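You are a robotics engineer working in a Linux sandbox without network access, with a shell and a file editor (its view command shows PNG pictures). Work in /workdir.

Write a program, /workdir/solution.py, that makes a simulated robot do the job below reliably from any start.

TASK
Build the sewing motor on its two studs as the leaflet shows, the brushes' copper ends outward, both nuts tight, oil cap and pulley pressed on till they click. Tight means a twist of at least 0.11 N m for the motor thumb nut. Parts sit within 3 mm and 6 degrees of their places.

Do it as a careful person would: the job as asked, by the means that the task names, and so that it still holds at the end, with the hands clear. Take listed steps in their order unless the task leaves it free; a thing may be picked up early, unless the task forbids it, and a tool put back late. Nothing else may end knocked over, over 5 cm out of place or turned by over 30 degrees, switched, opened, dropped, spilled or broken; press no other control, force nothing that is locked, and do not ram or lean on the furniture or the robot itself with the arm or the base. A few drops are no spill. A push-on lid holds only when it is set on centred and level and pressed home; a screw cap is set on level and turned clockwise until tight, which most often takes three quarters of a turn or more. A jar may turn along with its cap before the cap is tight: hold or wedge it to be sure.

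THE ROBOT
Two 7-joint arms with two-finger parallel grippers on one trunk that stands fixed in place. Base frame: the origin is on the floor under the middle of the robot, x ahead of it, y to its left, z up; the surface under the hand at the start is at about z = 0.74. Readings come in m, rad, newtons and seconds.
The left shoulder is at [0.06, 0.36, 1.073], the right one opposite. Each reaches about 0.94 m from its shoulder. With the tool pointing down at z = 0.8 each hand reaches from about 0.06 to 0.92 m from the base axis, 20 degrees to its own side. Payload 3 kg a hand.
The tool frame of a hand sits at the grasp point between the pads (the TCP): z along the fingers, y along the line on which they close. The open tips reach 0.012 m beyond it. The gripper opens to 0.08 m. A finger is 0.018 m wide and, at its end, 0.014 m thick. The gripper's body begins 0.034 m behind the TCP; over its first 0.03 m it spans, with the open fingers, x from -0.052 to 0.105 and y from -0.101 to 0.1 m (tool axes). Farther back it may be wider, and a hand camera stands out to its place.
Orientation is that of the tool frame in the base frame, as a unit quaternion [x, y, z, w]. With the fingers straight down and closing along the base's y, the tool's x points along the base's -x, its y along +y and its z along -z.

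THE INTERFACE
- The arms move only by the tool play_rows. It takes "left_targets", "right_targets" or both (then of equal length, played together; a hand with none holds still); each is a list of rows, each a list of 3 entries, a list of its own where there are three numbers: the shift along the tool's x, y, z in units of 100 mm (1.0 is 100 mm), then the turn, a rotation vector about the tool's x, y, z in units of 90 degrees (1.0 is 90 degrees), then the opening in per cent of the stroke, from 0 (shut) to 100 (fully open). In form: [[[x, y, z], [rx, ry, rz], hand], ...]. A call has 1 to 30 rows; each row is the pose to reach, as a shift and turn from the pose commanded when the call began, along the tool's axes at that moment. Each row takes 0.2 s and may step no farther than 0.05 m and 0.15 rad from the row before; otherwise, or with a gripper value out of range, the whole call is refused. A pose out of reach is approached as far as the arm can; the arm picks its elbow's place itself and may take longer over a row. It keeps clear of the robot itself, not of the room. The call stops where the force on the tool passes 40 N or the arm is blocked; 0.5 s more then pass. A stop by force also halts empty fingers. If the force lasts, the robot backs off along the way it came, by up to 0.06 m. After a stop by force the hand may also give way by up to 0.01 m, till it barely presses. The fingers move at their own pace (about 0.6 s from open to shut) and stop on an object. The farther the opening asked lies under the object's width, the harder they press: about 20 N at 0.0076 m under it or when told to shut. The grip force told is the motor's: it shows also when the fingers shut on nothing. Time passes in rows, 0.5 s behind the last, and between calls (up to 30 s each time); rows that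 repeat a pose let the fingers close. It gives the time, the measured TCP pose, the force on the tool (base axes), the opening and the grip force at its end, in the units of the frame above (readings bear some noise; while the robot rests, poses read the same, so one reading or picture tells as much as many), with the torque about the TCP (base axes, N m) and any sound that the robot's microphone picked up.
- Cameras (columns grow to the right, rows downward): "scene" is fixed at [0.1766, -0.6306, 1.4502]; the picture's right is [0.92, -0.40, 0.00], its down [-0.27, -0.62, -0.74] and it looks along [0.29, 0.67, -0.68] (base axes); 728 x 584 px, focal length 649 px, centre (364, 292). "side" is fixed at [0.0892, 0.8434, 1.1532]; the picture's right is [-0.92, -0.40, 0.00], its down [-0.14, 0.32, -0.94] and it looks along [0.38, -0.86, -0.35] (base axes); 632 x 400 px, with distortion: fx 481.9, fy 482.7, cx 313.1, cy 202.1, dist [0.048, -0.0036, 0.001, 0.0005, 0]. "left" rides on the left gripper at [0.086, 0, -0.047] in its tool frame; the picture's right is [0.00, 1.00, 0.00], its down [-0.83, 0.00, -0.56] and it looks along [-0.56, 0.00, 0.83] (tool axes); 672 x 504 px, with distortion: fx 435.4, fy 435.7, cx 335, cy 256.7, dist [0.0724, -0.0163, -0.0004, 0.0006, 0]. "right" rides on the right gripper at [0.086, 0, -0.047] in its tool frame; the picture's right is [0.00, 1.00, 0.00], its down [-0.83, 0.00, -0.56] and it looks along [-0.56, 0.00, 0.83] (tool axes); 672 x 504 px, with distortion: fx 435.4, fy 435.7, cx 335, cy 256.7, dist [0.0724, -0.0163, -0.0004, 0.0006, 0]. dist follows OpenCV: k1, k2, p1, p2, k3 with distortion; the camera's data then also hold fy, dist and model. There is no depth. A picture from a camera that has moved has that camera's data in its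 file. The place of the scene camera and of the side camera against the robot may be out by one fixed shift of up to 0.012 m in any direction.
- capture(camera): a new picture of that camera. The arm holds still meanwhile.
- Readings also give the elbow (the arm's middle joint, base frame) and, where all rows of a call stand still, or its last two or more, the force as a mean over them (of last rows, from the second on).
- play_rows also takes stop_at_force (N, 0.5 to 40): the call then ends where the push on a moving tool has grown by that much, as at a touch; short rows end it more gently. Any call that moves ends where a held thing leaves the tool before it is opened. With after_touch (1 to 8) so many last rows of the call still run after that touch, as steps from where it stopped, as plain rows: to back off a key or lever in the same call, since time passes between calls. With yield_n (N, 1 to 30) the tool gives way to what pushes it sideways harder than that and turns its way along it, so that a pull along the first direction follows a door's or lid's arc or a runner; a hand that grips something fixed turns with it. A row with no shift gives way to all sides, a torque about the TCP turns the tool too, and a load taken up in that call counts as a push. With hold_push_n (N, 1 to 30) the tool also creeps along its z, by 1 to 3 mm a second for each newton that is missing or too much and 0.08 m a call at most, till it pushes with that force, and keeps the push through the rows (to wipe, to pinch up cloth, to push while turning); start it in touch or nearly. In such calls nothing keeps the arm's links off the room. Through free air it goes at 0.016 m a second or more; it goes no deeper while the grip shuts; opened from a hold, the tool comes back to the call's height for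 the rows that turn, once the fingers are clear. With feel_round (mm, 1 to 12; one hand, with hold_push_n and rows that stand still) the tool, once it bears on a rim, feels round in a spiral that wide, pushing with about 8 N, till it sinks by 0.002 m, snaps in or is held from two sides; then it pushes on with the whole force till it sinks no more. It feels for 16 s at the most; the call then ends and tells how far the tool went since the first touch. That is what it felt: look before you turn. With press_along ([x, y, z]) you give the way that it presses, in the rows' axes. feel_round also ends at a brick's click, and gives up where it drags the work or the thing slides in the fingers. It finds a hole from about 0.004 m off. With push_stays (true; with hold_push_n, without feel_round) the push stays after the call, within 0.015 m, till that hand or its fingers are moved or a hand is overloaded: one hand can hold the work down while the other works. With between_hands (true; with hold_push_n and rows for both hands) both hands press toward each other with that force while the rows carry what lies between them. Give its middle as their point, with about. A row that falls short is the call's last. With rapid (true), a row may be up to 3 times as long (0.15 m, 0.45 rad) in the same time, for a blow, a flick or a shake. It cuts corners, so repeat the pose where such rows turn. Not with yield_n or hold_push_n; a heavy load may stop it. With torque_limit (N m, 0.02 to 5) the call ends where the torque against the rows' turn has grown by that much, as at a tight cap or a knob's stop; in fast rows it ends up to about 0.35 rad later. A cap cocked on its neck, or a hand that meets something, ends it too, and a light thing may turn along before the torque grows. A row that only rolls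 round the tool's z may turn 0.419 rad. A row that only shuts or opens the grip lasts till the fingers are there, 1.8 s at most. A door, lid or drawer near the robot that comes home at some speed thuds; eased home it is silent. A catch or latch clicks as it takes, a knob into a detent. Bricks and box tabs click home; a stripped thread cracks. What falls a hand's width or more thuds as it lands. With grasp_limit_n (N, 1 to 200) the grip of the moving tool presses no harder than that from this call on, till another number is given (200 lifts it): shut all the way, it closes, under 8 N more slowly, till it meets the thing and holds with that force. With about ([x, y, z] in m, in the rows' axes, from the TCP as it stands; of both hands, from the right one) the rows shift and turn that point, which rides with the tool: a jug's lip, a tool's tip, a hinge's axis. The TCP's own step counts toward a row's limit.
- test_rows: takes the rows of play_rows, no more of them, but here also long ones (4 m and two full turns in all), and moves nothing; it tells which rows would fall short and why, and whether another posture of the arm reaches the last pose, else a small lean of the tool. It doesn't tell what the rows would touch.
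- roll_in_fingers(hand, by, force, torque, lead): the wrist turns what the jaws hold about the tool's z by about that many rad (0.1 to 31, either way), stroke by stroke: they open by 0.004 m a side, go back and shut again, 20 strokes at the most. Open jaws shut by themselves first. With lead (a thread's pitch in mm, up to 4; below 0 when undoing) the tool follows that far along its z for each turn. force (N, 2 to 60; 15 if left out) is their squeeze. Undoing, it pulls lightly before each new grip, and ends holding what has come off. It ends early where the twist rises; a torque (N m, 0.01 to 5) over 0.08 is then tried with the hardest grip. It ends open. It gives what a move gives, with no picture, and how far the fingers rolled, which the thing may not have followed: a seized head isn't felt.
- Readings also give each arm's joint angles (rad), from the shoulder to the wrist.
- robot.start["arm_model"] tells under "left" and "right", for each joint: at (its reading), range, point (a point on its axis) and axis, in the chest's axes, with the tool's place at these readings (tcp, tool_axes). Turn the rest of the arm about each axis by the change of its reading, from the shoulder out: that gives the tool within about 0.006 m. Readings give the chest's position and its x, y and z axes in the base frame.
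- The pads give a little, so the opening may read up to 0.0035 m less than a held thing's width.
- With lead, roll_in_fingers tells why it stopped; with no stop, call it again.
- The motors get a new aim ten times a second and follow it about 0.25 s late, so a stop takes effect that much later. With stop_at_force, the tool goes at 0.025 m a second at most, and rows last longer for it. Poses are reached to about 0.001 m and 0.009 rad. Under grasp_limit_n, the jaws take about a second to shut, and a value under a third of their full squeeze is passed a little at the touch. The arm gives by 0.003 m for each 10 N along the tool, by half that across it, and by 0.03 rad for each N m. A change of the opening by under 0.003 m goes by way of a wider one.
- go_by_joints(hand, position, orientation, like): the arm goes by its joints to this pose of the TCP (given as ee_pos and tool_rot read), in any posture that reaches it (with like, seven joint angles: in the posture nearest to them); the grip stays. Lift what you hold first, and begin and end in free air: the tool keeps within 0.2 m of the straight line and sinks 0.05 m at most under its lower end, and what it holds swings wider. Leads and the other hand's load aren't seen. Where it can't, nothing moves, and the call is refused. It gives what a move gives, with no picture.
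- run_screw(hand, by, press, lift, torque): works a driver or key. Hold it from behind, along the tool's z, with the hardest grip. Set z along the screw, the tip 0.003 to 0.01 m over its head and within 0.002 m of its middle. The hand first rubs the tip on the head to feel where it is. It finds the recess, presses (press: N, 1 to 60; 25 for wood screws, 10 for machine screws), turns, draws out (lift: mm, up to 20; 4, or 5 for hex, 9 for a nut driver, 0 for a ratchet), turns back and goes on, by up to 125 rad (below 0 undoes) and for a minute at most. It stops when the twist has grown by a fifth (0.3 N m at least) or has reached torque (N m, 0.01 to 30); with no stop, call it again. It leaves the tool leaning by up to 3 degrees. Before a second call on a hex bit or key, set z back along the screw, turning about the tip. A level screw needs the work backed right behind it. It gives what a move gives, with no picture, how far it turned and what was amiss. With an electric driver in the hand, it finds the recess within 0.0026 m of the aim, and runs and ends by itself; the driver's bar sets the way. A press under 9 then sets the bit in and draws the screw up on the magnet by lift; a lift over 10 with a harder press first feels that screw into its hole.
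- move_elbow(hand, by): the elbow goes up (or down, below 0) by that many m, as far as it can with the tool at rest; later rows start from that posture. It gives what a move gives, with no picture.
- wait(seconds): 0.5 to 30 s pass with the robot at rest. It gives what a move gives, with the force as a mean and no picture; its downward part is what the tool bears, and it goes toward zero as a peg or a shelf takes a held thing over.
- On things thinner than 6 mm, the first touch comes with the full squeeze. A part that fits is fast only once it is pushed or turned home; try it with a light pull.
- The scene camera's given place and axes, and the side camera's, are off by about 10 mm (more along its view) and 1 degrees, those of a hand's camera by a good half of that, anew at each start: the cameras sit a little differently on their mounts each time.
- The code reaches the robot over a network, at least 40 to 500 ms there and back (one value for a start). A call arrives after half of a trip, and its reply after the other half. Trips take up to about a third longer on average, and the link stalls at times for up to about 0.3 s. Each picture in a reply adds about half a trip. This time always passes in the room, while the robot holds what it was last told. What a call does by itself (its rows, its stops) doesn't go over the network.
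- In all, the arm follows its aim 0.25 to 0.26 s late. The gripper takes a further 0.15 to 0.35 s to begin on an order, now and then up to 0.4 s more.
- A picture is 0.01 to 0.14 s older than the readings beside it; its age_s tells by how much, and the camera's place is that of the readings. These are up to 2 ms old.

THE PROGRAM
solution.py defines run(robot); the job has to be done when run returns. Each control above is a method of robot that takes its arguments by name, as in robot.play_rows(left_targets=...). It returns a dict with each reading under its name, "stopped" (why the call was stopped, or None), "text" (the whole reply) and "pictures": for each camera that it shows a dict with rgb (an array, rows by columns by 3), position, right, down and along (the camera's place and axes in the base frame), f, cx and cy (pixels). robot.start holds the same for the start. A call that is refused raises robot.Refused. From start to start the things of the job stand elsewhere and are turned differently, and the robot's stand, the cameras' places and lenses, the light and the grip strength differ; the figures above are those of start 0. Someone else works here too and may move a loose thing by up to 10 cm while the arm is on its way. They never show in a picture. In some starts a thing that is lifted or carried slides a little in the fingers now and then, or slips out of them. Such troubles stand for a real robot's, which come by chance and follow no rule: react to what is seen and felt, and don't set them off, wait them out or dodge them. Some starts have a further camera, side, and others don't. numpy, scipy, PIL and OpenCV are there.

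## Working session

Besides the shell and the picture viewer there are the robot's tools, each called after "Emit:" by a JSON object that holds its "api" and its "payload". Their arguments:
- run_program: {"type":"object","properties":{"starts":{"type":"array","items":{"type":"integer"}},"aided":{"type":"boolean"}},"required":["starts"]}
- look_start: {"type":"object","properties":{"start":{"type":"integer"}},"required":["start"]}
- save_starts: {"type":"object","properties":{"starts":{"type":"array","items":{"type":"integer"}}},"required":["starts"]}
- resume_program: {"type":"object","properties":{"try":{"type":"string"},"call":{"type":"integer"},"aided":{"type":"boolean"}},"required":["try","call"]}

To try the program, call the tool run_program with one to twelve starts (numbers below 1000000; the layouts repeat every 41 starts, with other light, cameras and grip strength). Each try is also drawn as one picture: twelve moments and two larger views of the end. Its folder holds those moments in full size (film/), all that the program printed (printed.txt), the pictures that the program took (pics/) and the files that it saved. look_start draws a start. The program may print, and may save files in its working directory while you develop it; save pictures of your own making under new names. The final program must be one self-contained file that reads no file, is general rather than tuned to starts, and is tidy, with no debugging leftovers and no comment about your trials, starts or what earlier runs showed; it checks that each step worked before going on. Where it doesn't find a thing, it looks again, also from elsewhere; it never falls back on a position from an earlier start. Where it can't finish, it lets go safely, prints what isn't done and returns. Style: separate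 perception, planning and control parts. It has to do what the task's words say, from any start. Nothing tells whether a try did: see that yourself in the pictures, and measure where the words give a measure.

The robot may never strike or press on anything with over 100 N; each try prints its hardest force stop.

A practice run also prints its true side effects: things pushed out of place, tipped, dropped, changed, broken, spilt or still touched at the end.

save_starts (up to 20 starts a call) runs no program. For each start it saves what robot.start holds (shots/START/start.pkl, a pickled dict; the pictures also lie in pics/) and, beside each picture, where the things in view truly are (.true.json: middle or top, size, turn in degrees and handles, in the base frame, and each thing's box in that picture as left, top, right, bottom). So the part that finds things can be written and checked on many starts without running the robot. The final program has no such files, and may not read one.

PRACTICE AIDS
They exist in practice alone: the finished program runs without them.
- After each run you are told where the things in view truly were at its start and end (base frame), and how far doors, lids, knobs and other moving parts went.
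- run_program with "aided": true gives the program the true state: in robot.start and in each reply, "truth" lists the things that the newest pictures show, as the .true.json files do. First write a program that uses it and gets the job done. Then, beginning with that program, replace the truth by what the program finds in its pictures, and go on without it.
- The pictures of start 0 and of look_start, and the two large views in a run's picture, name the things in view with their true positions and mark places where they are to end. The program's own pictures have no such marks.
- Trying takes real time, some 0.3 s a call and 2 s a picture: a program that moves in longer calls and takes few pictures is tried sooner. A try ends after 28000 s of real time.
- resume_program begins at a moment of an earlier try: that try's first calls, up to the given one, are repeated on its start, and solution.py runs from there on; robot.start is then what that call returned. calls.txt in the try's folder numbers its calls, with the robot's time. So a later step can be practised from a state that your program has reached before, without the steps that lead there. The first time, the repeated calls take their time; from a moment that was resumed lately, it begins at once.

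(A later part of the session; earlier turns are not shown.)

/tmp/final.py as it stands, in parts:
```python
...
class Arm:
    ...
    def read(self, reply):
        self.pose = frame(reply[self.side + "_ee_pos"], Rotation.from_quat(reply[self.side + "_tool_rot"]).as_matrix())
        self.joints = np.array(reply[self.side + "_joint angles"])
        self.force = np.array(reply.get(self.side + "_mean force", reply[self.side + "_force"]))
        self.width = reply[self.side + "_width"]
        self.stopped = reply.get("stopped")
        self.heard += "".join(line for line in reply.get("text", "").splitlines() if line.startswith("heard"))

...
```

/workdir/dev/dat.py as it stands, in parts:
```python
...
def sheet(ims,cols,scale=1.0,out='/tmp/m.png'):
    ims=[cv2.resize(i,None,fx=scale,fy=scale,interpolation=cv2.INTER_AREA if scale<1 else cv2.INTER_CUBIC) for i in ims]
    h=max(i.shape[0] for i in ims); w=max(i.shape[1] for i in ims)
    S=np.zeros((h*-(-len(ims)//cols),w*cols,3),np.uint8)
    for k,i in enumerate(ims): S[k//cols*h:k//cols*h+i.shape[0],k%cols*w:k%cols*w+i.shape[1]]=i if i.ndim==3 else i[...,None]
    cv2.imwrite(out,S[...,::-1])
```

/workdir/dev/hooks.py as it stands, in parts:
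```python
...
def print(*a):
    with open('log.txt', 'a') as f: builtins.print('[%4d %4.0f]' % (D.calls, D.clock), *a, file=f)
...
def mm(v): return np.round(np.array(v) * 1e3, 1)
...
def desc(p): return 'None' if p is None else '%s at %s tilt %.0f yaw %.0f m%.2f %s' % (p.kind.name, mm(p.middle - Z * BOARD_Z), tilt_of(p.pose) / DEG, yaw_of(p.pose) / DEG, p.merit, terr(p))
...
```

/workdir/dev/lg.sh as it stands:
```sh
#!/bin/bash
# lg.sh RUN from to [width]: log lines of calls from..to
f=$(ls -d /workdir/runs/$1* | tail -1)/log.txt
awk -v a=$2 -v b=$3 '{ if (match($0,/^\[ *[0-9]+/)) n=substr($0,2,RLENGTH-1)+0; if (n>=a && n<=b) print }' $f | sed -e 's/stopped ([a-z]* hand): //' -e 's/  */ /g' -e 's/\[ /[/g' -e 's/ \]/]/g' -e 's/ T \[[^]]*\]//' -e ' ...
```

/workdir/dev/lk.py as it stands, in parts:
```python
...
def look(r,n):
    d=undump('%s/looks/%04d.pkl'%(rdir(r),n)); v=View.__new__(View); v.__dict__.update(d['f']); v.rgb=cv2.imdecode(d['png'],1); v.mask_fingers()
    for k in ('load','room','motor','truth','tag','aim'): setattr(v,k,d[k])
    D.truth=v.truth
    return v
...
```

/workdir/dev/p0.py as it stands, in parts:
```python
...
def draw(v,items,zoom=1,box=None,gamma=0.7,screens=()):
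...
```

```bash
cd /workdir; cat src/d_view.py src/e2_find.py
```

```text
# ======================================================================================
# Perception: pictures and edge fitting
# ======================================================================================

CAMERA_PITCH = np.arctan2(0.5618, 0.8273)
CAMERA_MOUNT = frame([0.086, 0, -0.047], turn(Y * -CAMERA_PITCH) @ turn(Z * np.pi / 2))


def tint_gap(tints, colours):
    """How far each tint lies from the nearest of the named colours."""
    gaps = []
    for a, b in np.array([PALETTE[name] for name in colours], float):
        share = np.clip((tints[:, :2] - a) @ (b - a) / np.sum((b - a) ** 2), 0, 1)
        gaps.append(np.linalg.norm(tints[:, :2] - a - np.outer(share, b - a), axis=1))
    return np.min(gaps, axis=0)


class Camera:
    """A hand camera: where it sits in the tool frame, and the gains that take out its colour cast."""

    def __init__(self, side):
        self.side = side
        self.mount = CAMERA_MOUNT
        self.balance = np.ones(3)


class View:
    """One picture from a hand camera, with its lens and the tool pose it was taken from."""

    SECTORS = 8
    SLOPE_STEPS = 512
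    RIM = 80

    def __init__(self, picture, camera, tcp, opening):
        self.rgb = np.asarray(picture["rgb"])
        self.camera, self.opening = camera, opening
        axes = Rotation.from_matrix(np.array([picture["right"], picture["down"], picture["along"]], float).T)
        self.read_tool = frame(tcp, axes.as_matrix() @ CAMERA_MOUNT[:3, :3].T)
        self.tool = self.read_tool
        self.focal = np.array([picture["f"], picture.get("fy", picture["f"])])
        self.centre = np.array([picture["cx"], picture["cy"]])
        self.dist = np.array(picture.get("dist", np.zeros(5)), float)
        self.mask_fingers()

    def mask_fingers(self):
        """Marks as usable all of the picture but its rim and the fingers."""
        self.usable = np.zeros(self.rgb.shape[:2], np.uint8)
        self.usable[4:-3, 3:-3] = 1
        for corners in box_corners(hand_boxes(self.opening)[:3]).reshape(-1, 8, 3):
            hull = cv2.convexHull(self.project(corners, self.camera.mount).astype(np.int32))
            cv2.fillConvexPoly(self.usable, hull, 0)

    @property
    def pose(self):
        """The camera's frame: x right, y down, z along."""
        return self.tool @ self.camera.mount

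    @property
    def eye(self):
        return self.pose[:3, 3]

    def project(self, points, pose=None):
        P = apply(inverse(self.pose if pose is None else pose), points)
        x, y = np.moveaxis(np.clip(P[..., :2] / np.maximum(P[..., 2:], 1e-3), -1.5, 1.5), -1, 0)
        k1, k2, p1, p2, k3 = self.dist
        r2 = x * x + y * y
        gain = 1 + r2 * (k1 + r2 * (k2 + r2 * k3))
        return np.stack([x * gain + 2 * p1 * x * y + p2 * (r2 + 2 * x * x),
                         y * gain + 2 * p2 * x * y + p1 * (r2 + 2 * y * y)], -1) * self.focal + self.centre

    def on_plane(self, pixels, z):
        K = np.array([[self.focal[0], 0, self.centre[0]], [0, self.focal[1], self.centre[1]], [0, 0, 1]])
        flat = cv2.undistortPoints(np.array(pixels, float).reshape(-1, 1, 2), K, self.dist).reshape(-1, 2)
        rays = np.c_[flat, np.ones(len(flat))] @ self.pose[:3, :3].T
        return self.eye + rays * ((z - self.eye[2]) / np.minimum(rays[:, 2:], -1e-3))

    def scale_at(self, point):
        """Pixels per metre."""
        return self.focal[0] / max((point - self.eye) @ self.pose[:3, 2], 0.02)

    @staticmethod
    def sample(image, pixels):
        pixels = np.asarray(pixels, np.float32)
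        flat = pixels.reshape(-1, 2)
        padded = np.zeros((max(1, -(-len(flat) // 256)) * 256, 2), np.float32)
        padded[:len(flat)] = flat
        out = cv2.remap(image, padded.reshape(-1, 256, 2), None, cv2.INTER_LINEAR)
        return out.reshape((-1,) + image.shape[2:])[:len(flat)].reshape(pixels.shape[:-1] + image.shape[2:])

    def shows(self, pixels):
        return self.sample(self.usable, pixels) > 0

    def tints(self, pixels):
        """The colours at these pixels as log(red / green), log(blue / green) and log(green)."""
        r, g, b = np.log(self.sample(self.rgb, pixels) * self.camera.balance + 6).T
        return np.c_[r - g, b - g, g]

    def colour_share(self, points, colours):
        """How many of the points show one of the colours rather than the board, the table or some other."""
        pixels = self.project(points)
        tints = self.tints(pixels[self.shows(pixels)])
        own, ground = tint_gap(tints, colours), tint_gap(tints, ["board", "table"])
        return np.sum((own < 0.17) & (own < ground + 0.02) | (tints[:, 2] > 5.4) & (ground > 0.12)) / max(len(tints), 1)

    def slopes(self):
        """How the colour changes along the rows and down the columns; about SLOPE_STEPS at a plain edge."""
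        smooth = cv2.GaussianBlur(self.rgb.astype(np.float32), (0, 0), 0.7)
        scale = 0.045 * (cv2.GaussianBlur(smooth.mean(2), (0, 0), 6) + 45)[..., None]
        return [(cv2.Scharr(smooth, cv2.CV_32F, *d) * (self.SLOPE_STEPS / 32) / scale).astype(np.int16) for d in ((1, 0), (0, 1))]

    def edge_strength(self, pixels, normals):
        gx, gy = (self.sample(g, pixels) / np.float32(self.SLOPE_STEPS) for g in self.slopes)
        nx, ny = normals[..., :1], normals[..., 1:]
        across = np.sum((gx * nx + gy * ny) ** 2, -1)
        along = np.sum((gy * nx - gx * ny) ** 2, -1)
        return np.sqrt(np.maximum(across - 2 * along, 0) / 3)

    def edge_maps(self):
        """For each direction of an edge's normal: how surely such an edge runs near each pixel (0 to 255), within a rim."""
        gx, gy = (g / np.float32(self.SLOPE_STEPS) for g in self.slopes)
        xx, xy, yy = ((a * b).sum(2) for a, b in ((gx, gx), (gx, gy), (gy, gy)))
        maps = []
        for angle in np.arange(self.SECTORS) * np.pi / self.SECTORS:
            c, s = np.float32(np.cos(angle)), np.float32(np.sin(angle))
            across = c * c * xx + 2 * c * s * xy + s * s * yy
            strength = np.sqrt(np.maximum(3 * across - 2 * (xx + yy), 0) / 3)
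            maps.append(cv2.GaussianBlur(np.clip(strength - 0.2, 0, 1), (0, 0), 1.0) * 255)
        return np.pad(np.array(maps, np.uint8), [(0, 0), (self.RIM, self.RIM), (self.RIM, self.RIM)])


class Outline:
    """The edges of a shape that one view should show, and where the picture has them."""

    def __init__(self, view, edges):
        self.view = view
        self.points, self.ways = edges[:, :3], edges[:, 3:]

    @classmethod
    def of(cls, view, shape, pose, screens=(), most=500):
        """Leaves out what the picture doesn't hold and what the parts in screens hide."""
        edges = shape.seen_edges(apply(inverse(pose), view.eye))
        edges = edges[view.shows(view.project(apply(pose, edges[:, :3])))]
        edges = edges[::1 + len(edges) // most]
        for other in screens:
            to_other = inverse(other.pose)
            edges = edges[~other.shape.hides(apply(to_other @ pose, edges[:, :3]), apply(to_other, view.eye))]
        return cls(view, edges)

    def placed(self, pose):
        pixels, ahead = self.view.project(apply(pose, [self.points, self.points + 1e-4 * self.ways]))
        ways = unit(ahead - pixels)
        return pixels, np.c_[-ways[:, 1], ways[:, 0]]

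    def slide(self, pose, reach):
        """The shift within reach pixels that lays the outline best on the picture's edges, and its merit."""
        pixels, normals = self.placed(pose)
        maps, reach = self.view.edge_maps, min(reach, View.RIM - 20)
        sectors = np.round(np.arctan2(normals[:, 1], normals[:, 0]) / np.pi * len(maps)).astype(int) % len(maps)
        windows = np.lib.stride_tricks.sliding_window_view(maps, (2 * reach + 1,) * 2, axis=(1, 2))
        u, v = np.round(pixels).astype(int).T + View.RIM - reach
        ok = (u >= 0) & (v >= 0) & (u < windows.shape[2]) & (v < windows.shape[1])
        total = windows[sectors[ok], v[ok], u[ok]].sum(0, dtype=np.uint32)
        v, u = np.unravel_index(total.argmax(), total.shape)
        return np.array([u, v]) - reach, total.max() / (255 * max(len(pixels), 1))

    def match(self, pose, reach):
        """For each edge point: its normal, how far along it the picture's edge lies (pixels), and a weight."""
        pixels, normals = self.placed(pose)
        steps = np.arange(-reach - 1, reach + 1.01, 0.5)
        S = self.view.edge_strength(pixels[:, None] + steps[:, None] * normals[:, None], normals[:, None])
        peak = (S[:, 1:-1] >= S[:, :-2]) & (S[:, 1:-1] > S[:, 2:])
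        merit = peak * S[:, 1:-1] / (S[:, 1:-1] + 1) * np.exp(-(steps[1:-1] / reach) ** 2)
        rows, k = np.arange(len(S)), merit.argmax(1) + 1
        before, best, after = S[rows, k - 1], S[rows, k], S[rows, k + 1]
        misses = steps[k] + 0.25 * np.clip((before - after) / np.minimum(before - 2 * best + after, -1e-6), -1, 1)
        return normals, misses, np.clip(best - 0.25, 0, 1) * (merit.max(1) > 0)

    def pulls(self, pose, normals):
        """The edge points in the base frame, and how far each goes along its normal per metre that it shifts."""
        points = apply(pose, self.points)
        pixels = self.view.project(points + 1e-6 * np.vstack([np.eye(3), [0, 0, 0]])[:, None])
        return points, np.sum((pixels[:3] - pixels[3]) * normals, -1).T / 1e-6

    def support(self, pose):
        """For each edge point, how well the picture bears it out (0 to 1)."""
        _, misses, weights = self.match(pose, 2)
        return weights * np.exp(-(misses / 1.2) ** 2)


def leverage(points, pulls, centre, axes=np.eye(3)):
    """How edge points answer to a shift and a turn about centre, both told in axes (n x 6)."""
    return np.c_[pulls @ axes, np.cross(points - centre, pulls) @ axes]


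def robust_step(misses, weights, slopes, scale, prior, offset):
    """One Gauss-Newton step that plays down stray edges; prior is each unknown's spread about -offset."""
    step = np.zeros(slopes.shape[1])
    for _ in range(3):
        w = weights / (1 + ((misses - slopes @ step) / scale) ** 2) ** 2
        normal = slopes.T @ (slopes * w[:, None]) + np.diag(1 / prior ** 2)
        step = np.linalg.solve(normal, slopes.T @ (w * misses) - offset / prior ** 2)
    return step


# ======================================================================================
# Perception: finding and measuring parts
# ======================================================================================

SMALL = 0.025
LIKELY, SURE, RARELY = 0.22, 0.45, 0.94
FLAT_SPREAD = np.array([6 * MM, 6 * MM, 0.03 * MM, 0.01 * DEG, 0.01 * DEG, 15 * DEG])
TIPPED_SPREAD = np.array([6 * MM, 6 * MM, 0.3 * MM, 4 * DEG, 4 * DEG, 15 * DEG])


def fit(views, shape, pose, spread, axes=np.eye(3), screens=(), reaches=(4, 3, 2, 2)):
    """The pose near the given one that suits the views best; spread is how far it may be off along and about axes."""
    outlines = [o for o in (Outline.of(view, shape, pose, screens, 300) for view in views) if len(o.points) > 8]
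    offset = np.zeros(6)
    for reach in reaches if outlines else ():
        middle, rows = apply(pose, shape.middle), []
        for outline in outlines:
            normals, misses, weights = outline.match(pose, reach)
            rows.append((misses, weights, leverage(*outline.pulls(pose, normals), middle, axes)))
        step = robust_step(*map(np.concatenate, zip(*rows)), max(1.0, reach / 2), spread, offset)
        offset += step
        pose = nudged(frame(middle), np.r_[axes @ step[:3], axes @ step[3:]]) @ shifted(pose, -middle)
    return pose


def seen_in(views, point, margin=0.0):
    """The views that show point, and margin round it."""
    ring = point + margin * np.array([[0, 0, 0], X, -X, Y, -Y])
    return [view for view in views if view.shows(view.project(ring)).all() and (point - view.eye) @ view.pose[:3, 2] > 0.03]


class Sighting(Part):
    """A part as some views suggest it: lying in one of its ways (rest) on a level, flat or tipped off the board's edge."""

    def __init__(self, room, kind, rest, yaw, xy, level, tip):
        R = turn(room.edge_hinge(xy) * tip) @ turn(Z * yaw) @ rest
        super().__init__(kind, room.rest_pose(kind.shape, R, xy, level))
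        self.room, self.rest, self.yaw, self.level, self.tip = room, rest, yaw, level, tip

    def can_rest(self):
        """Whether it neither floats beside the board nor sinks into it."""
        if self.level == BOARD_Z:
            return self.room.board_gap(self.middle) < 0.005
        points = apply(self.pose, self.shape.skin)
        return np.minimum(-self.room.board_gap(points), BOARD_Z - points[:, 2]).max() < 0.0025

    def resembles(self, other):
        period = self.kind.period if abs(self.rest[2, 2]) > 0.5 else 2 * np.pi
        turned = abs(wrap(self.yaw - other.yaw, period)) if period else 0
        return np.linalg.norm(self.middle - other.middle) + (turned + abs(self.tip - other.tip) / 3) * self.shape.radius < 0.003

    def refine(self, views, screens=()):
        for reaches in ((5, 3), (3, 2), (2, 2))[:3 if self.tip else 2]:
            self.pose = fit(views, self.shape, self.pose, TIPPED_SPREAD if self.tip else FLAT_SPREAD, screens=screens, reaches=reaches)
            self.pose = self.room.rest_pose(self.shape, self.pose[:3, :3], self.middle, self.level)
        usual = self.rest is self.kind.rests[0] and not self.tip
        self.merit = merit_of(views, self, screens) * (1 if usual else RARELY) * (1 if self.can_rest() else 0.6)
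        return self

    def again(self, view, screens=()):
        """The same sighting, measured anew in another view."""
        found = copy.copy(self)
        found.pose = shifted(self.pose, slid(view, self.shape, self.pose, 0.004)[1] - self.middle)
        return found.refine([view], screens)


def copper_lead(views, pose):
    """How much warmer a brush looks where its copper end should be than at its other end."""
    def warmth(view, points):
        points = points[~BRUSH.shape.hides(points, apply(inverse(pose), view.eye))]
        pixels = view.project(apply(pose, points))
        tints = view.tints(pixels[view.shows(pixels)])
        return np.mean(tints @ [1, -0.5, 0.3]) if len(tints) else np.nan

    leads = [warmth(view, COPPER_END) - warmth(view, COPPER_END * [1, -0.6, 1]) for view in views]
    return np.mean([lead for lead in leads if np.isfinite(lead)] or [0])


def colour_merit(views, part):
    core = apply(part.pose, part.shape.core)
    merit = min(1.0, 0.25 + 1.25 * np.mean([view.colour_share(core, part.kind.colours) for view in views]))
    return merit * np.interp(copper_lead(views, part.pose), (0, 0.35), (0.5, 1)) if part.kind is BRUSH else merit


def edge_merit(views, part, screens=()):
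    support = np.concatenate([Outline.of(view, part.shape, part.pose, screens, 300).support(part.pose) for view in views])
    return support.sum() / (len(support) + 10)


def merit_of(views, part, screens=()):
    """How well the views bear out a part's edges and colours (0 to 1)."""
    return edge_merit(views, part, screens) * colour_merit(views, part)


def slid(view, shape, pose, reach):
    """Where, within reach, the view bears out a shape best: the merit, and the place of the shape's middle."""
    middle = apply(pose, shape.middle)
    shift, merit = Outline(view, shape.sketch(apply(inverse(pose), view.eye))).slide(pose, int(reach * view.scale_at(middle)) + 1)
    return merit, view.on_plane(view.project(middle) + shift, middle[2])[0]


def levels_at(room, shape, rest, point):
    """The levels on which a shape near point may rest, each with an angle by which it is tipped off the board's edge."""
    half, step = np.ptp(shape.points @ rest[:2].T, axis=0).max() / 2, BOARD_Z - TABLE_Z
    gap = room.board_gap(point)
    levels = [(BOARD_Z, 0)] * bool(gap < 0.014) + [(TABLE_Z, 0)] * bool(gap > -0.008)
    if half > 0.01 and -0.008 < gap < half + 0.008:
        levels += [(TABLE_Z, tip) for tip in np.linspace(np.arcsin(step / (2 * half)), np.arcsin(min(step / half, 0.72)), 3)]
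    return levels


def guesses(room, view, kind, spot, reach):
    """For each way that a kind may lie, the best guesses within reach of spot, where the colours suit it too."""
    shape, scale, found = kind.shape, view.scale_at(spot), []
    for rest in kind.rests:
        period = kind.period if abs(rest[2, 2]) > 0.5 else 2 * np.pi
        yaws = np.linspace(0, period, int(np.clip(period * shape.radius * scale / 8, 10 * period / np.pi, 72)) or 1, endpoint=False)
        height = room.floor(spot) - ((shape.points - shape.middle) @ rest[2]).min()
        middle = view.on_plane(view.project(spot), height)[0]
        tries = [(*slid(view, shape, upright(middle, yaw) @ frame(-rest @ shape.middle, rest), reach), yaw) for yaw in yaws]
        for _, xy, yaw in sorted(tries, key=lambda t: -t[0])[:3]:
            for level, tip in levels_at(room, shape, rest, xy):
                guess = Sighting(room, kind, rest, yaw, xy, level, tip)
                guess.pose = shifted(guess.pose, view.on_plane(view.project(xy), guess.middle[2])[0] - guess.middle)
                merit, middle = slid(view, shape, guess.pose, 0.006)
                guess = Sighting(room, kind, rest, yaw, middle, level, tip)
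                guess.merit = merit * colour_merit([view], guess)
                found.append(guess)
    return sorted(found, key=lambda guess: -guess.merit)


def silhouette(view, part, grow=0):
    """The pixels that a part covers."""
    mask = np.zeros(view.usable.shape, np.uint8)
    pixels = view.project(apply(part.pose, part.shape.skin))
    width = int(np.ceil(0.0022 * view.scale_at(part.middle)))
    for u, v in np.unique(np.round(pixels / 2).astype(int) * 2, axis=0):
        cv2.circle(mask, (int(u), int(v)), width + grow, 1, -1)
    return mask > 0


def busy_spots(room, views, known):
    """Places on and round the board where a view has edges of more than one direction that no known part accounts for."""
    spots = []
    for view in views:
        free = view.usable > 0
        for part in known:
            if np.abs(view.project(part.middle) - view.centre).max() < 450:
                free &= ~silhouette(view, part, 3)
        size = int(0.02 * view.scale_at(view.on_plane(view.centre, BOARD_Z)[0])) | 1
        maps = view.edge_maps[:, View.RIM:-View.RIM, View.RIM:-View.RIM]
        density = np.array([cv2.blur(edges * free.astype(np.float32), (size, size)) for edges in maps]) / 255
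        busy = cv2.GaussianBlur(np.minimum(density, np.roll(density, len(density) // 2, axis=0)).max(0), (0, 0), size / 5)
        rows, columns = np.nonzero((busy == cv2.dilate(busy, np.ones((size, size)))) & (busy > 0.055) & free)
        for pixel, strength in zip(np.c_[columns, rows], busy[rows, columns]):
            spot = view.on_plane(pixel, BOARD_Z + 0.005)[0]
            sight = np.linspace(view.on_plane(pixel, TABLE_Z)[0], view.eye, 16)
            if room.may_hold(spot) and room.headroom(spot) > -0.006 and room.leaflet_gap(sight).min() > 0.001:
                spots.append((strength, spot, view))
    return spots


def overlap(a, b):
    """Whether two parts would take up the same room."""
    if np.linalg.norm(a.middle - b.middle) > a.shape.radius + b.shape.radius:
        return False
    small, large = sorted((a, b), key=lambda part: part.shape.radius)
    points = apply(inverse(large.pose) @ small.pose, small.shape.core)
    return bool(np.mean(large.shape.inside(points)) > 0.1 or np.linalg.norm((a.middle - b.middle)[:2]) < 0.8 * np.sort(large.shape.high - large.shape.low)[1] / 2)


def best_at(room, views, kind, spot, view, known, reach=None):
    """The best sighting of one kind near a spot that view shows; None if there is no likely one."""
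    rough = [guess for guess in guesses(room, view, kind, spot, reach or 0.7 * kind.shape.radius + 0.003)
             if not any(overlap(guess, part) for part in known)]
    started, found = [], []
    for guess in rough:
        alike = [other for other in started if other.rest is guess.rest and (other.level, bool(other.tip)) == (guess.level, bool(guess.tip))]
        if guess.merit > max(0.1, 0.7 * rough[0].merit) and len(alike) < 2 and not any(map(guess.resembles, alike)):
            started.append(guess)
            near = sorted(seen_in(views, guess.middle), key=lambda view: -view.scale_at(guess.middle))[:3] or [view]
            found.append(guess.refine(near, [p for p in known if np.linalg.norm(p.middle - guess.middle) < 0.13]))
    return max(found, key=lambda sighting: sighting.merit, default=None)


def likely_spots(kind, spots):
    """The spots that have a kind's colours round them, the best first, and no more than two at one place."""
    radius = min(kind.shape.radius, 0.035)
    disc = np.array([[r * np.cos(a), r * np.sin(a), 0] for r in (0.15, 0.4, 0.65) for a in np.arange(0, 6.2, 0.4)]) * radius
    rated = [(strength * share, spot, view) for strength, spot, view in spots
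             if (share := view.colour_share(spot + disc, kind.colours)) > 0.06]
    chosen = []
    for _, spot, view in sorted(rated, key=lambda rating: -rating[0]):
        if sum(np.linalg.norm(spot - other) < 0.6 * radius + 0.004 for other, _ in chosen) < 2:
            chosen.append((spot, view))
    return chosen


def find_parts(room, views, wanted, known):
    """Sightings of the wanted kinds among the things that aren't known; those that it doesn't find are left out."""
    spots, found, small = busy_spots(room, views, known), [], []
    for kind in sorted(set(wanted), key=lambda kind: -kind.shape.volume):
        rivals = [other for other in wanted if other in look_alikes(kind)]
        taken = [s for s in small if s.merit > SURE + 0.1 and s.kind not in rivals]
        sightings, sure = [], []
        for spot, view in likely_spots(kind, spots)[:36]:
            if len(sure) < len(rivals) and not any(covers(s, view, spot) for s in sure + taken):
                sighting = best_at(room, views, kind, spot, view, known + found)
                if sighting and sighting.merit > LIKELY:
                    sightings.append(sighting)
                    sure += [sighting] * bool(sighting.merit > SURE and not any(overlap(sighting, s) for s in sure))
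        if kind.shape.radius < SMALL:
            small += sightings
        elif sightings:
            found.append(max(sightings, key=lambda sighting: sighting.merit))
            spots = [(strength, spot, view) for strength, spot, view in spots if not covers(found[-1], view, spot)]
    return found + share_out(small, [kind for kind in wanted if kind.shape.radius < SMALL])


def covers(part, view, spot):
    """Whether, in a view, a part accounts for what is seen at spot."""
    gaps = np.linalg.norm(view.project(apply(part.pose, part.shape.skin)) - view.project(spot), axis=1)
    return gaps.min() < 0.003 * view.scale_at(spot)


def share_out(sightings, wanted):
    """Picks sightings at different places for the wanted kinds, so that their merits add up to the most."""
    places = []
    for sighting in sorted(sightings, key=lambda sighting: -sighting.merit):
        place = next((place for place in places if overlap(place[0], sighting)), None)
        if place is None:
            places.append([sighting])
        else:
            place.append(sighting)
    best = [[next((s for s in place if s.kind is kind and s.merit > LIKELY), None) for kind in wanted] for place in places]
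    merits = np.array([[s.merit if s else 0 for s in row] for row in best]).reshape(len(places), len(wanted))
    return [best[k][n] for k, n in zip(*optimize.linear_sum_assignment(-merits)) if best[k][n]]
```

```bash
cd /workdir; cat src/g_room.py src/h_route.py; grep -n "def \|^class \|^[A-Z_]* =" src/f_kin.py
```

```text
# ======================================================================================
# Planning: clearance
# ======================================================================================

COLUMN, ARMS_APART = 0.105, 0.215


def polyline(*corners):
    return np.vstack([np.linspace(a, b, int(np.linalg.norm(np.subtract(a, b)) / 0.002)) for a, b in zip(corners, corners[1:])])


# The upper edges of the board and of the bins at its ends, in the board's frame.
RIMS = np.vstack([polyline(*[(*BOARD_HALF * corner, 0) for corner in [(1, 1), (1, -1), (-1, -1), (-1, 1), (1, 1)]])]
                 + [polyline(*[(BIN_FRONT + x, s * (BIN_SIDE + y), BIN_TOP - BOARD_Z) for x, y in [(0.25, 0), (0.01, 0), (0, 0.01), (0, 0.25)]])
                    for s in (1, -1)])


def box_gap(boxes, points):
    """How far the nearest of the points (tool frame) stays outside the boxes."""
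    x, y, z = points[:, 0], np.abs(points[:, 1]), points[:, 2]
    (x0, y0, z0), (x1, y1, z1) = boxes.astype(points.dtype).transpose(1, 2, 0)[..., None]
    out = np.maximum(np.maximum(x0 - x, x - x1), np.maximum(z0 - z, z - z1))
    return np.maximum(out, np.maximum(np.where(y0 > 0, y0, -1) - y, y - y1)).min(initial=np.inf)


class Room:
    """The board, the leaflet behind it, the space left to the bins and the walls, and the parts known so far."""

    def __init__(self):
        self.board = None
        self.leaflet = None
        self.stand = None
        self.parts = []

    def lift(self, part):
        """Takes a part out of the room; the peg that it sat on stays."""
        self.parts.remove(part)
        if part.on_peg and part.kind is not ARMATURE:
            self.parts.append(Part(EMPTY_PEG, frame([*part.pose[:2, 3], BOARD_Z]), on_peg=True))

    def board_gap(self, points):
        """How far points lie outside the board's outline (below 0: within)."""
        return (np.abs(apply(inverse(self.board), points)[..., :2]) - BOARD_HALF).max(-1)

    def may_hold(self, point):
        """Whether a loose part may lie there."""
        return self.board_gap(point) < 0.11 and apply(inverse(self.board), point)[0] > TABLE_FRONT

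    def parking(self, side):
        """Where the hand of that side (1: left) waits."""
        middle = 0 if self.board is None else side * self.board[1, 3]
        return np.array([0.35, side * min(0.66, middle + TABLE_HALF - 0.125), 1.13])

    def floor(self, points, spread=0.0):
        return np.where(self.board_gap(points) < spread, BOARD_Z, TABLE_Z)

    def edge_hinge(self, point):
        """The axis about which a thing at point tips off the nearest edge of the board."""
        local = apply(inverse(self.board), point)[:2]
        edge = np.argmax(np.abs(local) - BOARD_HALF)
        return np.cross(Z, self.board[:3, edge] * np.sign(local[edge]))

    def rest_pose(self, shape, R, xy, level=None):
        """The pose of a shape that is turned by R and set down with its middle over xy."""
        place = np.array([*xy[:2], 0])
        place[2] = (level or self.floor(place)) - ((shape.points - shape.middle) @ R[2]).min()
        return frame(place - R @ shape.middle, R)

    def leaflet_gap(self, points):
        """How far points stay from the leaflet; while that isn't measured, it is given all the room it may need."""
        if self.leaflet is None:
            foot, half = self.board @ frame(X * (BOARD_HALF[0] + 0.01)), BOARD_HALF[1]
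        else:
            foot, half = self.leaflet, LEAFLET_HALF
        local, z = apply(inverse(foot), points), points[..., 2]
        before = (z - TABLE_Z) * np.sin(LEAFLET_LEAN) - local[..., 0] * np.cos(LEAFLET_LEAN)
        return np.maximum(np.maximum(before, np.abs(local[..., 1]) - half), z - LEAFLET_TOP)

    def headroom(self, points):
        """How far points stay from the fixed things."""
        z = points[..., 2]
        if self.board is None:
            return z - LEAFLET_TOP
        local = apply(inverse(self.board), points)
        beyond = np.abs(local[..., 1]) - BIN_SIDE
        within = np.minimum(local[..., 0] - BIN_FRONT, beyond)
        bins = np.minimum(np.maximum(-within, z - BIN_TOP - np.clip(within - 0.025, 0, 0.04)), np.maximum(0.16 - beyond, z - BIN_TOP))
        walls = TABLE_HALF - np.abs(local[..., 1])
        return np.min([self.leaflet_gap(points) - 0.006, bins, walls, z - self.floor(points, 1.5 * MM)], axis=0)

    def points(self, near, reach, ignore=()):
        """The surface points of the parts that come within reach of any of the places near."""
        clouds = [apply(p.pose, p.shape.skin) for p in self.parts if p not in ignore
                  and np.linalg.norm(near - p.middle, axis=-1).min() < reach + p.shape.radius]
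        return np.vstack(clouds + [np.zeros((0, 3))]).astype(np.float32)

    def fixed_gap(self, poses, boxes):
        """For tool poses (n x 4 x 4): the room between the boxes of the hand and the fixed things."""
        corners = box_corners(boxes) @ poses[:, :3, :3].transpose(0, 2, 1) + poses[:, None, :3, 3]
        gap = np.minimum(self.headroom(corners), np.linalg.norm(corners[:, :, None, :2] - SHOULDERS, axis=-1).min(2) - COLUMN).min(1)
        for k in np.flatnonzero((corners[..., 2].min(1) < BIN_TOP + 0.02) & (gap > 0)):
            rims = apply(inverse(poses[k]) @ self.board, RIMS)
            gap[k] = min(gap[k], box_gap(boxes, rims[(np.abs(rims).max(1) < 0.21) & (rims[:, 2] < 0.04)]))
        return gap

    def parts_gap(self, poses, boxes, ignore=()):
        """For tool poses: the room between the boxes of the hand and the parts, up to 0.03."""
        R, p = poses[:, :3, :3].astype(np.float32), poses[:, None, :3, 3].astype(np.float32)
        points = self.points(poses[:, :3, 3] - 0.07 * poses[:, :3, 2], 0.2, ignore)
        lowest = (box_corners(boxes) @ R.transpose(0, 2, 1) + p)[..., 2].min(1)
        return np.array([min(0.03, box_gap(boxes, (points[points[:, 2] > lowest[k] - 0.03] - p[k]) @ R[k])) for k in range(len(poses))])

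    def hand_gap(self, poses, opening, load=None, ignore=()):
        """For tool poses: the room round the hand and its load (points in the tool frame)."""
        boxes = hand_boxes(opening, load)
        gap = self.fixed_gap(poses, boxes)
        return np.minimum(gap, self.parts_gap(poses, boxes, ignore)) if gap.min() > -0.002 else gap

    def arm_gap(self, chain, Q, ignore=()):
        """For postures Q: the room round the forearm and the wrist, which also keep off the other arm where it is parked."""
        centres, radii = chain.balls(Q)
        rim = centres[:, :, None] + radii[:, None, None] * unit([-Z, X - Z, X, Y - Z, -Y - Z])
        other = np.array([SHOULDERS[0] * [1, -chain.side], self.parking(-chain.side)[:2]])
        apart = np.linalg.norm(centres[:, -2:, None, :2] - other, axis=-1).min((1, 2)) - ARMS_APART
        gap = np.minimum(self.headroom(rim).min((1, 2)), apart)
        tall = self.points(centres.reshape(-1, 3), radii.max() + 0.03, ignore)[::3]
        if len(tall):
            for k in range(len(Q)):
                gap[k] = min(gap[k], (np.linalg.norm(tall[:, None] - centres[k], axis=-1) - radii).min())
        return gap


# ======================================================================================
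# Planning: routes and looks
# ======================================================================================

def line_between(A, B, count):
    """Poses evenly spread from A (left out) to B."""
    step = np.r_[B[:3, 3] - A[:3, 3], turn_vector(B[:3, :3] @ A[:3, :3].T)]
    return np.array([nudged(A, step * k / count) for k in range(1, count + 1)])


def nearest_on(path, pose):
    """The pose on a path of poses that is most like the given one."""
    fine = [path[0]] + [between for A, B in zip(path, path[1:]) for between in line_between(A, B, 24)]
    return min(fine, key=lambda other: np.linalg.norm((other - pose)[:3] * [0.05, 0.05, 0.05, 1]))


def dislike(arm, poses):
    """An extra cost for the poses at which the arm has failed before, and a smaller one for others at those places."""
    cost = np.zeros(len(poses))
    for missed in arm.missed:
        apart = np.linalg.norm((poses - missed)[:, :3], axis=1)
        cost += (apart[:, 3] < 0.03) * (2 + 3 * (apart[:, :3].max(1) < 0.5))
    return cost


def swing_is_clear(room, arm, start, end):
    """Whether the arm can go by its joints from one posture to another."""
    Q = start + np.linspace(0, 1, 8 + int(12 * np.abs(end - start).max()))[:, None] * (end - start)
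    poses = arm.chain.tools(Q)
    path = poses[:, :3, 3]
    chord = unit(path[-1] - path[0])
    along = np.clip((path - path[0]) @ chord, 0, np.linalg.norm(path[-1] - path[0]))
    if np.linalg.norm(path - path[0] - along[:, None] * chord, axis=1).max() > 0.17 or path[:, 2].min() < min(path[0, 2], path[-1, 2]) - 0.04:
        return False
    lowest = (box_corners(hand_boxes(arm.span, arm.load_points)) @ poses[:, 2, :3].T + path[:, 2]).min(0)
    under_way = np.minimum(*(np.linalg.norm((path - path[k])[:, :2], axis=1) for k in (0, -1))) > 0.02
    if np.any(under_way & (lowest < BOARD_Z + 0.058)):
        return False
    wanted = np.clip(0.004 + 0.04 * np.minimum(np.abs(Q - start).max(1), np.abs(Q - end).max(1)), 0, 0.02)
    if np.any(room.hand_gap(poses, arm.span, arm.load_points) < wanted):
        return False
    gap = room.arm_gap(arm.chain, Q)
    return gap.min() > min(0, gap[0] - 0.002)


def plan_route(room, arm, goal, posture):
    """Legs to the goal: (pose, None) goes straight, (pose, posture) goes by the joints."""
    def raised(pose, start, level):
        if level <= pose[2, 3] + 0.01:
            return pose, start
        line = line_between(pose, shifted(pose, Z * (level - pose[2, 3])), 4)
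        Q, ok = arm.chain.follows(line, start)
        gap = room.hand_gap(np.array([pose, *line]), arm.span, arm.load_points)
        return (line[-1], Q[-1]) if ok.all() and gap.min() > min(0.002, gap[0] - 0.002) else None

    levels = (0, 0.86, 0.93, 0.99, 1.06, 1.13)
    ups = {level: raised(arm.aim, arm.joints, level) for level in levels}
    downs = {level: raised(goal, posture, level) for level in levels}
    pairs = [(ups[a], downs[b]) for a, b in sorted(itertools.product(levels, repeat=2), key=lambda ab: (max(ab), sum(ab)))
             if ups[a] and downs[b] and (a == 0 or ups[a][0] is not arm.aim) and (b == 0 or downs[b][0] is not goal)]

    def legs(up, down, via=()):
        return [(up[0], None)] * (up[0] is not arm.aim) + list(via) + [down] + [(goal, None)] * (down[0] is not goal)

    for up, down in pairs:
        if swing_is_clear(room, arm, up[1], down[1]):
            return legs(up, down)
    for up, down in pairs[::-1][:6]:
        for lift in (0, 0.12, 0.25):
            middle = (up[1] + down[1]) / 2 - lift * np.eye(7)[1]
            if swing_is_clear(room, arm, up[1], middle) and swing_is_clear(room, arm, middle, down[1]):
                return legs(up, down, [(arm.chain.tools(middle[None])[0], middle)])
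    raise Trouble("no clear way for the %s arm" % arm.side)


def pose_that_sees(point, distance, heading, slant):
    """The tool pose whose camera sees point from distance, looking slant away from straight down."""
    R = grip_axes(heading, CAMERA_PITCH - slant)
    return frame(point - R @ (CAMERA_MOUNT[:3, 3] + distance * CAMERA_MOUNT[:3, 2]), R)


def first_clear(room, arm, poses, costs, margin=0.015):
    """The cheapest of the poses that the arm reaches with room to spare: (cost, pose, posture) or None."""
    poses = np.array(poses)
    Q, cost = arm.chain.postures(poses, arm.joints)
    cost = cost + costs + dislike(arm, poses)
    for k in np.argsort(cost)[:np.isfinite(cost).sum()]:
        if room.hand_gap(poses[k:k + 1], arm.span, arm.load_points)[0] > margin and room.arm_gap(arm.chain, Q[k:k + 1])[0] > 0.005:
            return cost[k], poses[k], Q[k]
    return None


def plan_look(room, arm, point, distance, headings, slant=0.0):
    """A look at point, as near to the wish as the arm allows: (cost, pose, posture) or None."""
    for turns, slants, backs in (((0,), (0,), (0,)), ((0, -25, 25), (0, -15, 15), (0, 0.04)),
                                 ((0, -50, 50, -90, 90, 135, -135, 180), (0, -20, 20, 35), (0, 0.05, 0.12))):
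        options = list(itertools.product(headings, turns, slants, backs))
        poses = [pose_that_sees(point, distance + back, heading + t * DEG, slant + s * DEG) for heading, t, s, back in options]
        found = first_clear(room, arm, poses, [abs(t) / 25 + abs(s) / 12 + back / 0.04 for _, t, s, back in options])
        if found:
            return found
    return None
7:LEAST_SLACK = 0.06
10:def grip_axes(heading, lean=0.0):
15:class Chain:
18:    def __init__(self, model, chest):
27:    def links(self, Q):
38:    def tools(self, Q):
41:    def solve(self, poses, Q, rounds=25, ease=0.0):
63:    def slack(self, Q):
67:    def seeds(self, pose):
76:    def balls(self, Q):
85:    def postures(self, poses, now):
101:    def follows(self, poses, Q):
```

```bash
cd /workdir; dev/lg.sh 029_start128 172 198 190 | head -14; dev/lg.sh 029_start155 228 262 200; cat dev/lk.py | head -30
```

```text
[175 288] load m0.61 w14.8 truth-[-0.4 -0.1 0.5] tilt1
[175 288] miss(tool) [1.3 0.1] z190.7 pose-aim [-0.2 0. -0.2] base [416.1 80.] 28.77 m0.54 F [0.23 -0.04 -0.07]
[179 296] load m0.47 w14.8 truth-[-0.4 0.4 0.] tilt1
[179 296] miss(tool) [-0.3 0.1] z70.2 pose-aim [-0.2 0. -0.4] base [416.2 80.] 28.53 m0.52 F [0.13 0.13 -0.17]
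[181 298] load m0.46 w14.8 truth-[-0.4 0.4 0.] tilt1
[181 298] miss(tool) [-0.3 0.1] z70.2 pose-aim [-0.2 0. -0.4] base [416.2 80.] 28.51 m0.52 F [0. -0.14 -0.16]
[182 300] pushed True in 1 short -0.2 F [-0.9 0.1 2.6]
[187 306] seated carbon brush at [407.8 94.5 50.4] tilt 2 yaw 29 m0.62 truth-[-0.8 -0.5 0.6] tilt0 off [-0.2 -0.3 -0.3]
[187 306] == second brush real 561
[187 306] plan left carbon brush lean -0 head -45 c2.0 open+14 
[191 312] resight carbon brush at [361.7 473.3 5.9] tilt 0 yaw -46 m0.50 truth-[0.3 -0.3 0.1] tilt0 moved [0.3 0.4 0.]
[197 319] gripped w15.2 in hand [-0.3 0.3 17.9] vs [0.5 0.5 17.9] m0.40 grip 30.3 truth-[0.7 -1.1 0.1] tilt0
[198 320] second brush: no clear way for the left arm
[198 320] > set_down
[229 434] . z66.2 F [0.1 -0.7 -0.2] stopped in row 2 (right hand): FORCE; lies on the row's line, as far along as t
[231 437] . z66.2 F [-0.2 0.3 -0.2] stopped in row 2 (right hand): FORCE; lies on the row's line, as far along as t
[233 439] pushed True in 11 short -0.3 F [0.3 -0.3 1.7]
[238 447] seated carbon brush at [549.4 74.3 49.9] tilt 3 yaw 11 m0.55 truth-[0.6 0.7 1.1] tilt0 off [-0.4 0.5 -0.8]
[238 447] == second brush real 683
[238 447] plan left carbon brush lean 15 head 112 c1.2 open+14 PUT lean 15 tilt 0 at [551.7 441.2]
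[243 459] resight carbon brush at [607.1 385.8 5.9] tilt 0 yaw -159 m0.53 truth-[-0.1 0.2 0.1] tilt0 moved [-0. -0.1 -0.]
[245 463] . z39.0 F [1.1 -0.1 -0.1] stopped in row 3 (left hand): FORCE; lies on the row's line, as far along as th
[246 464] second brush: the fingers didn't get round the carbon brush
[247 466] > look_near
[251 472] refresh 1 views: [('field stack', np.float64(0.57)), ('armature', np.float64(0.49)), ('upper shield', np.float64(0.58)), ('oil cap', np.float64(0.67)), ('thumb nut', np.float64(0.63)), ('thu
[251 472] == second brush real 713
[251 472] plan left carbon brush lean -12 head -69 c3.4 open+14 PUT lean -12 tilt 0 at [551.8 441.2]
[256 481] resight carbon brush at [607.6 385.2 5.9] tilt 0 yaw -159 m0.70 truth-[-0.6 0.8 0.1] tilt0 moved [0.5 -0.6 0.]
[258 486] . z37.9 F [-0.2 0.3 -0.8] stopped in row 3 (left hand): FORCE; lies on the row's line, as far along as th
[259 487] second brush: the fingers didn't get round the carbon brush
[260 488] > look_near
# loads looks of dev runs
exec(open('/workdir/dev/p0.py').read())
run=None
_h=open('/workdir/dev/hooks.py').read()
exec(_h[:_h.index('def saved_look')].replace("def print(*a)","def _p(*a)").replace('precision=2','precision=4'))
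def rdir(r): return sorted(glob.glob('/workdir/runs/%s*'%r))[-1]
def look(r,n):
    d=undump('%s/looks/%04d.pkl'%(rdir(r),n)); v=View.__new__(View); v.__dict__.update(d['f']); v.rgb=cv2.imdecode(d['png'],1); v.mask_fingers()
    for k in ('load','room','motor','truth','tag','aim'): setattr(v,k,d[k])
    D.truth=v.truth
    return v
def looks(r): return sorted(int(os.path.basename(f)[:4]) for f in glob.glob(rdir(r)+'/looks/*.pkl'))
def items(v):
    out=[(p.shape,p.pose) for p in (v.motor.parts if v.motor else [])]
    return out+([(v.load.shape,v.tool@v.load.in_hand)] if v.load else [])
def raw(v,gamma=0.7): return (255*(v.rgb/255.)**gamma).astype(np.uint8)
if __name__=='__main__' and len(sys.argv)>2 and sys.argv[0].endswith('lk.py'):
    ims=[]
    for a in sys.argv[2:]:
        v=look(sys.argv[1],int(a.rstrip('o'))); im=draw(v,items(v)) if a.endswith('o') else raw(v)
        im=np.ascontiguousarray(im); cv2.putText(im,a+' '+v.tag,(5,20),0,0.6,(255,255,0),2); ims.append(im)
    sheet(ims,2 if len(ims)<=4 else 3,1.0 if len(ims)<=4 else 0.75)
```

```bash
cd /workdir; export OMP_NUM_THREADS=1 OPENBLAS_NUM_THREADS=1; ls runs/029_start155/looks | tail -12 | tr '\n' ' '; python dev/lk.py 029_start155 243 251; dev/lg.sh 029_start155 262 313 150 | grep -E "plan|\. z"
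```

```text
0237.pkl 0243.pkl 0251.pkl 0256.pkl 0265.pkl 0269.pkl 0277.pkl 0281.pkl 0289.pkl 0294.pkl 0303.pkl 0307.pkl [265 496] plan left carbon brush lean 47 head 111 c6.0 open+14 PUT lean 47 tilt 0 at [551.7 421.2]
[271 507] . z31.2 F [0.2 -0.2 0.8] stopped in row 3 (left hand): FORCE; lies on the row's line, as far along as th
[277 516] plan left carbon brush lean 15 head 111 c8.0 open+14 PUT lean 15 tilt 0 at [551.7 441.2]
[283 528] . z33.2 F [-0.1 -0.5 0.2] stopped in row 3 (left hand): FORCE; lies on the row's line, as far along as th
[289 537] plan left carbon brush lean -12 head -69 c10.4 open+14 PUT lean -12 tilt 0 at [551.8 421.2]
[296 551] . z28.8 F [0.6 0.2 0.1] stopped in row 5 (left hand): FORCE; lies on the row's line, as far along as th
[303 562] plan left carbon brush lean 47 head 111 c10.8 open+14 PUT lean 47 tilt 0 at [551.7 421.2]
[309 574] . z23.1 F [0.5 -0.4 -0.1] stopped in row 4 (left hand): FORCE; lies on the row's line, as far along as th
```

View /tmp/m.png

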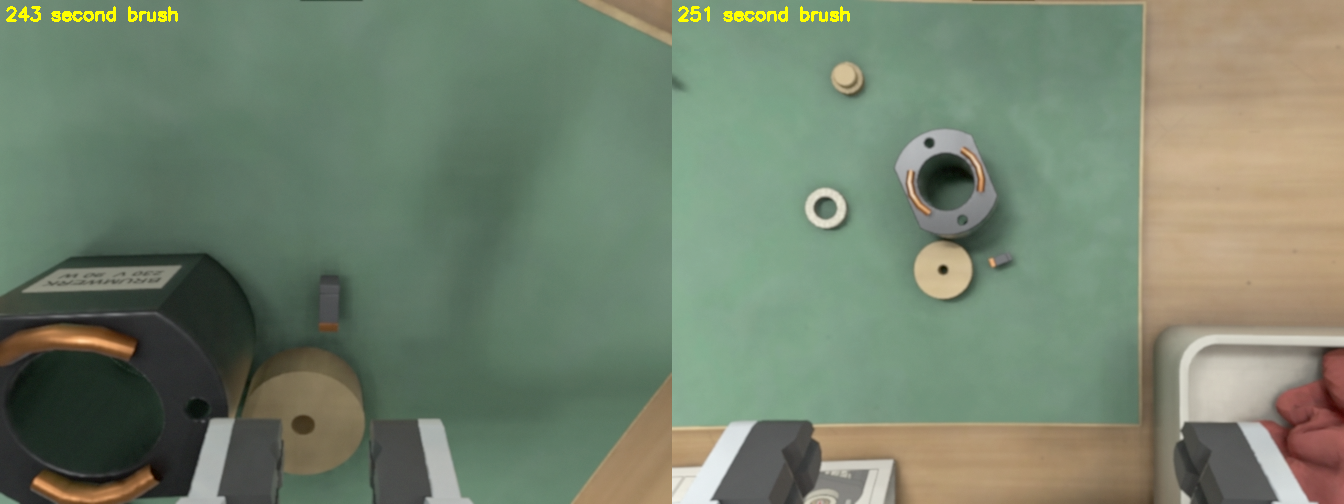

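```bash
cd /workdir; export OMP_NUM_THREADS=1 OPENBLAS_NUM_THREADS=1; cat > dev/t31.py <<'E'
exec(open('/workdir/dev/lk.py').read().split("if __name__")[0])
ims=[]
for a in sys.argv[2:]:
    v=look(sys.argv[1],int(a))
    ims.append(draw(v,[(p.shape,p.pose) for p in v.room.parts]))
    print([(t['name'],mm(t['centre']),mm(t['size']) if 'size' in t else '') for t in v.truth if 'stand' in t['name'] or 'field' in t['name']])
    print(desc(v.room.stand))
sheet(ims,2,1.0)
E
python dev/t31.py 029_start155 243 256
```

```text
[('field stack', array([558., 351., 776.]), array([67., 54., 48.]))]
armature stand at [614.9 345.3   7. ] tilt 0 yaw 2 m0.72 
[('field stack', array([558., 350., 776.]), array([67., 54., 48.]))]
armature stand at [614.9 345.3   7. ] tilt 0 yaw 2 m0.72 
```

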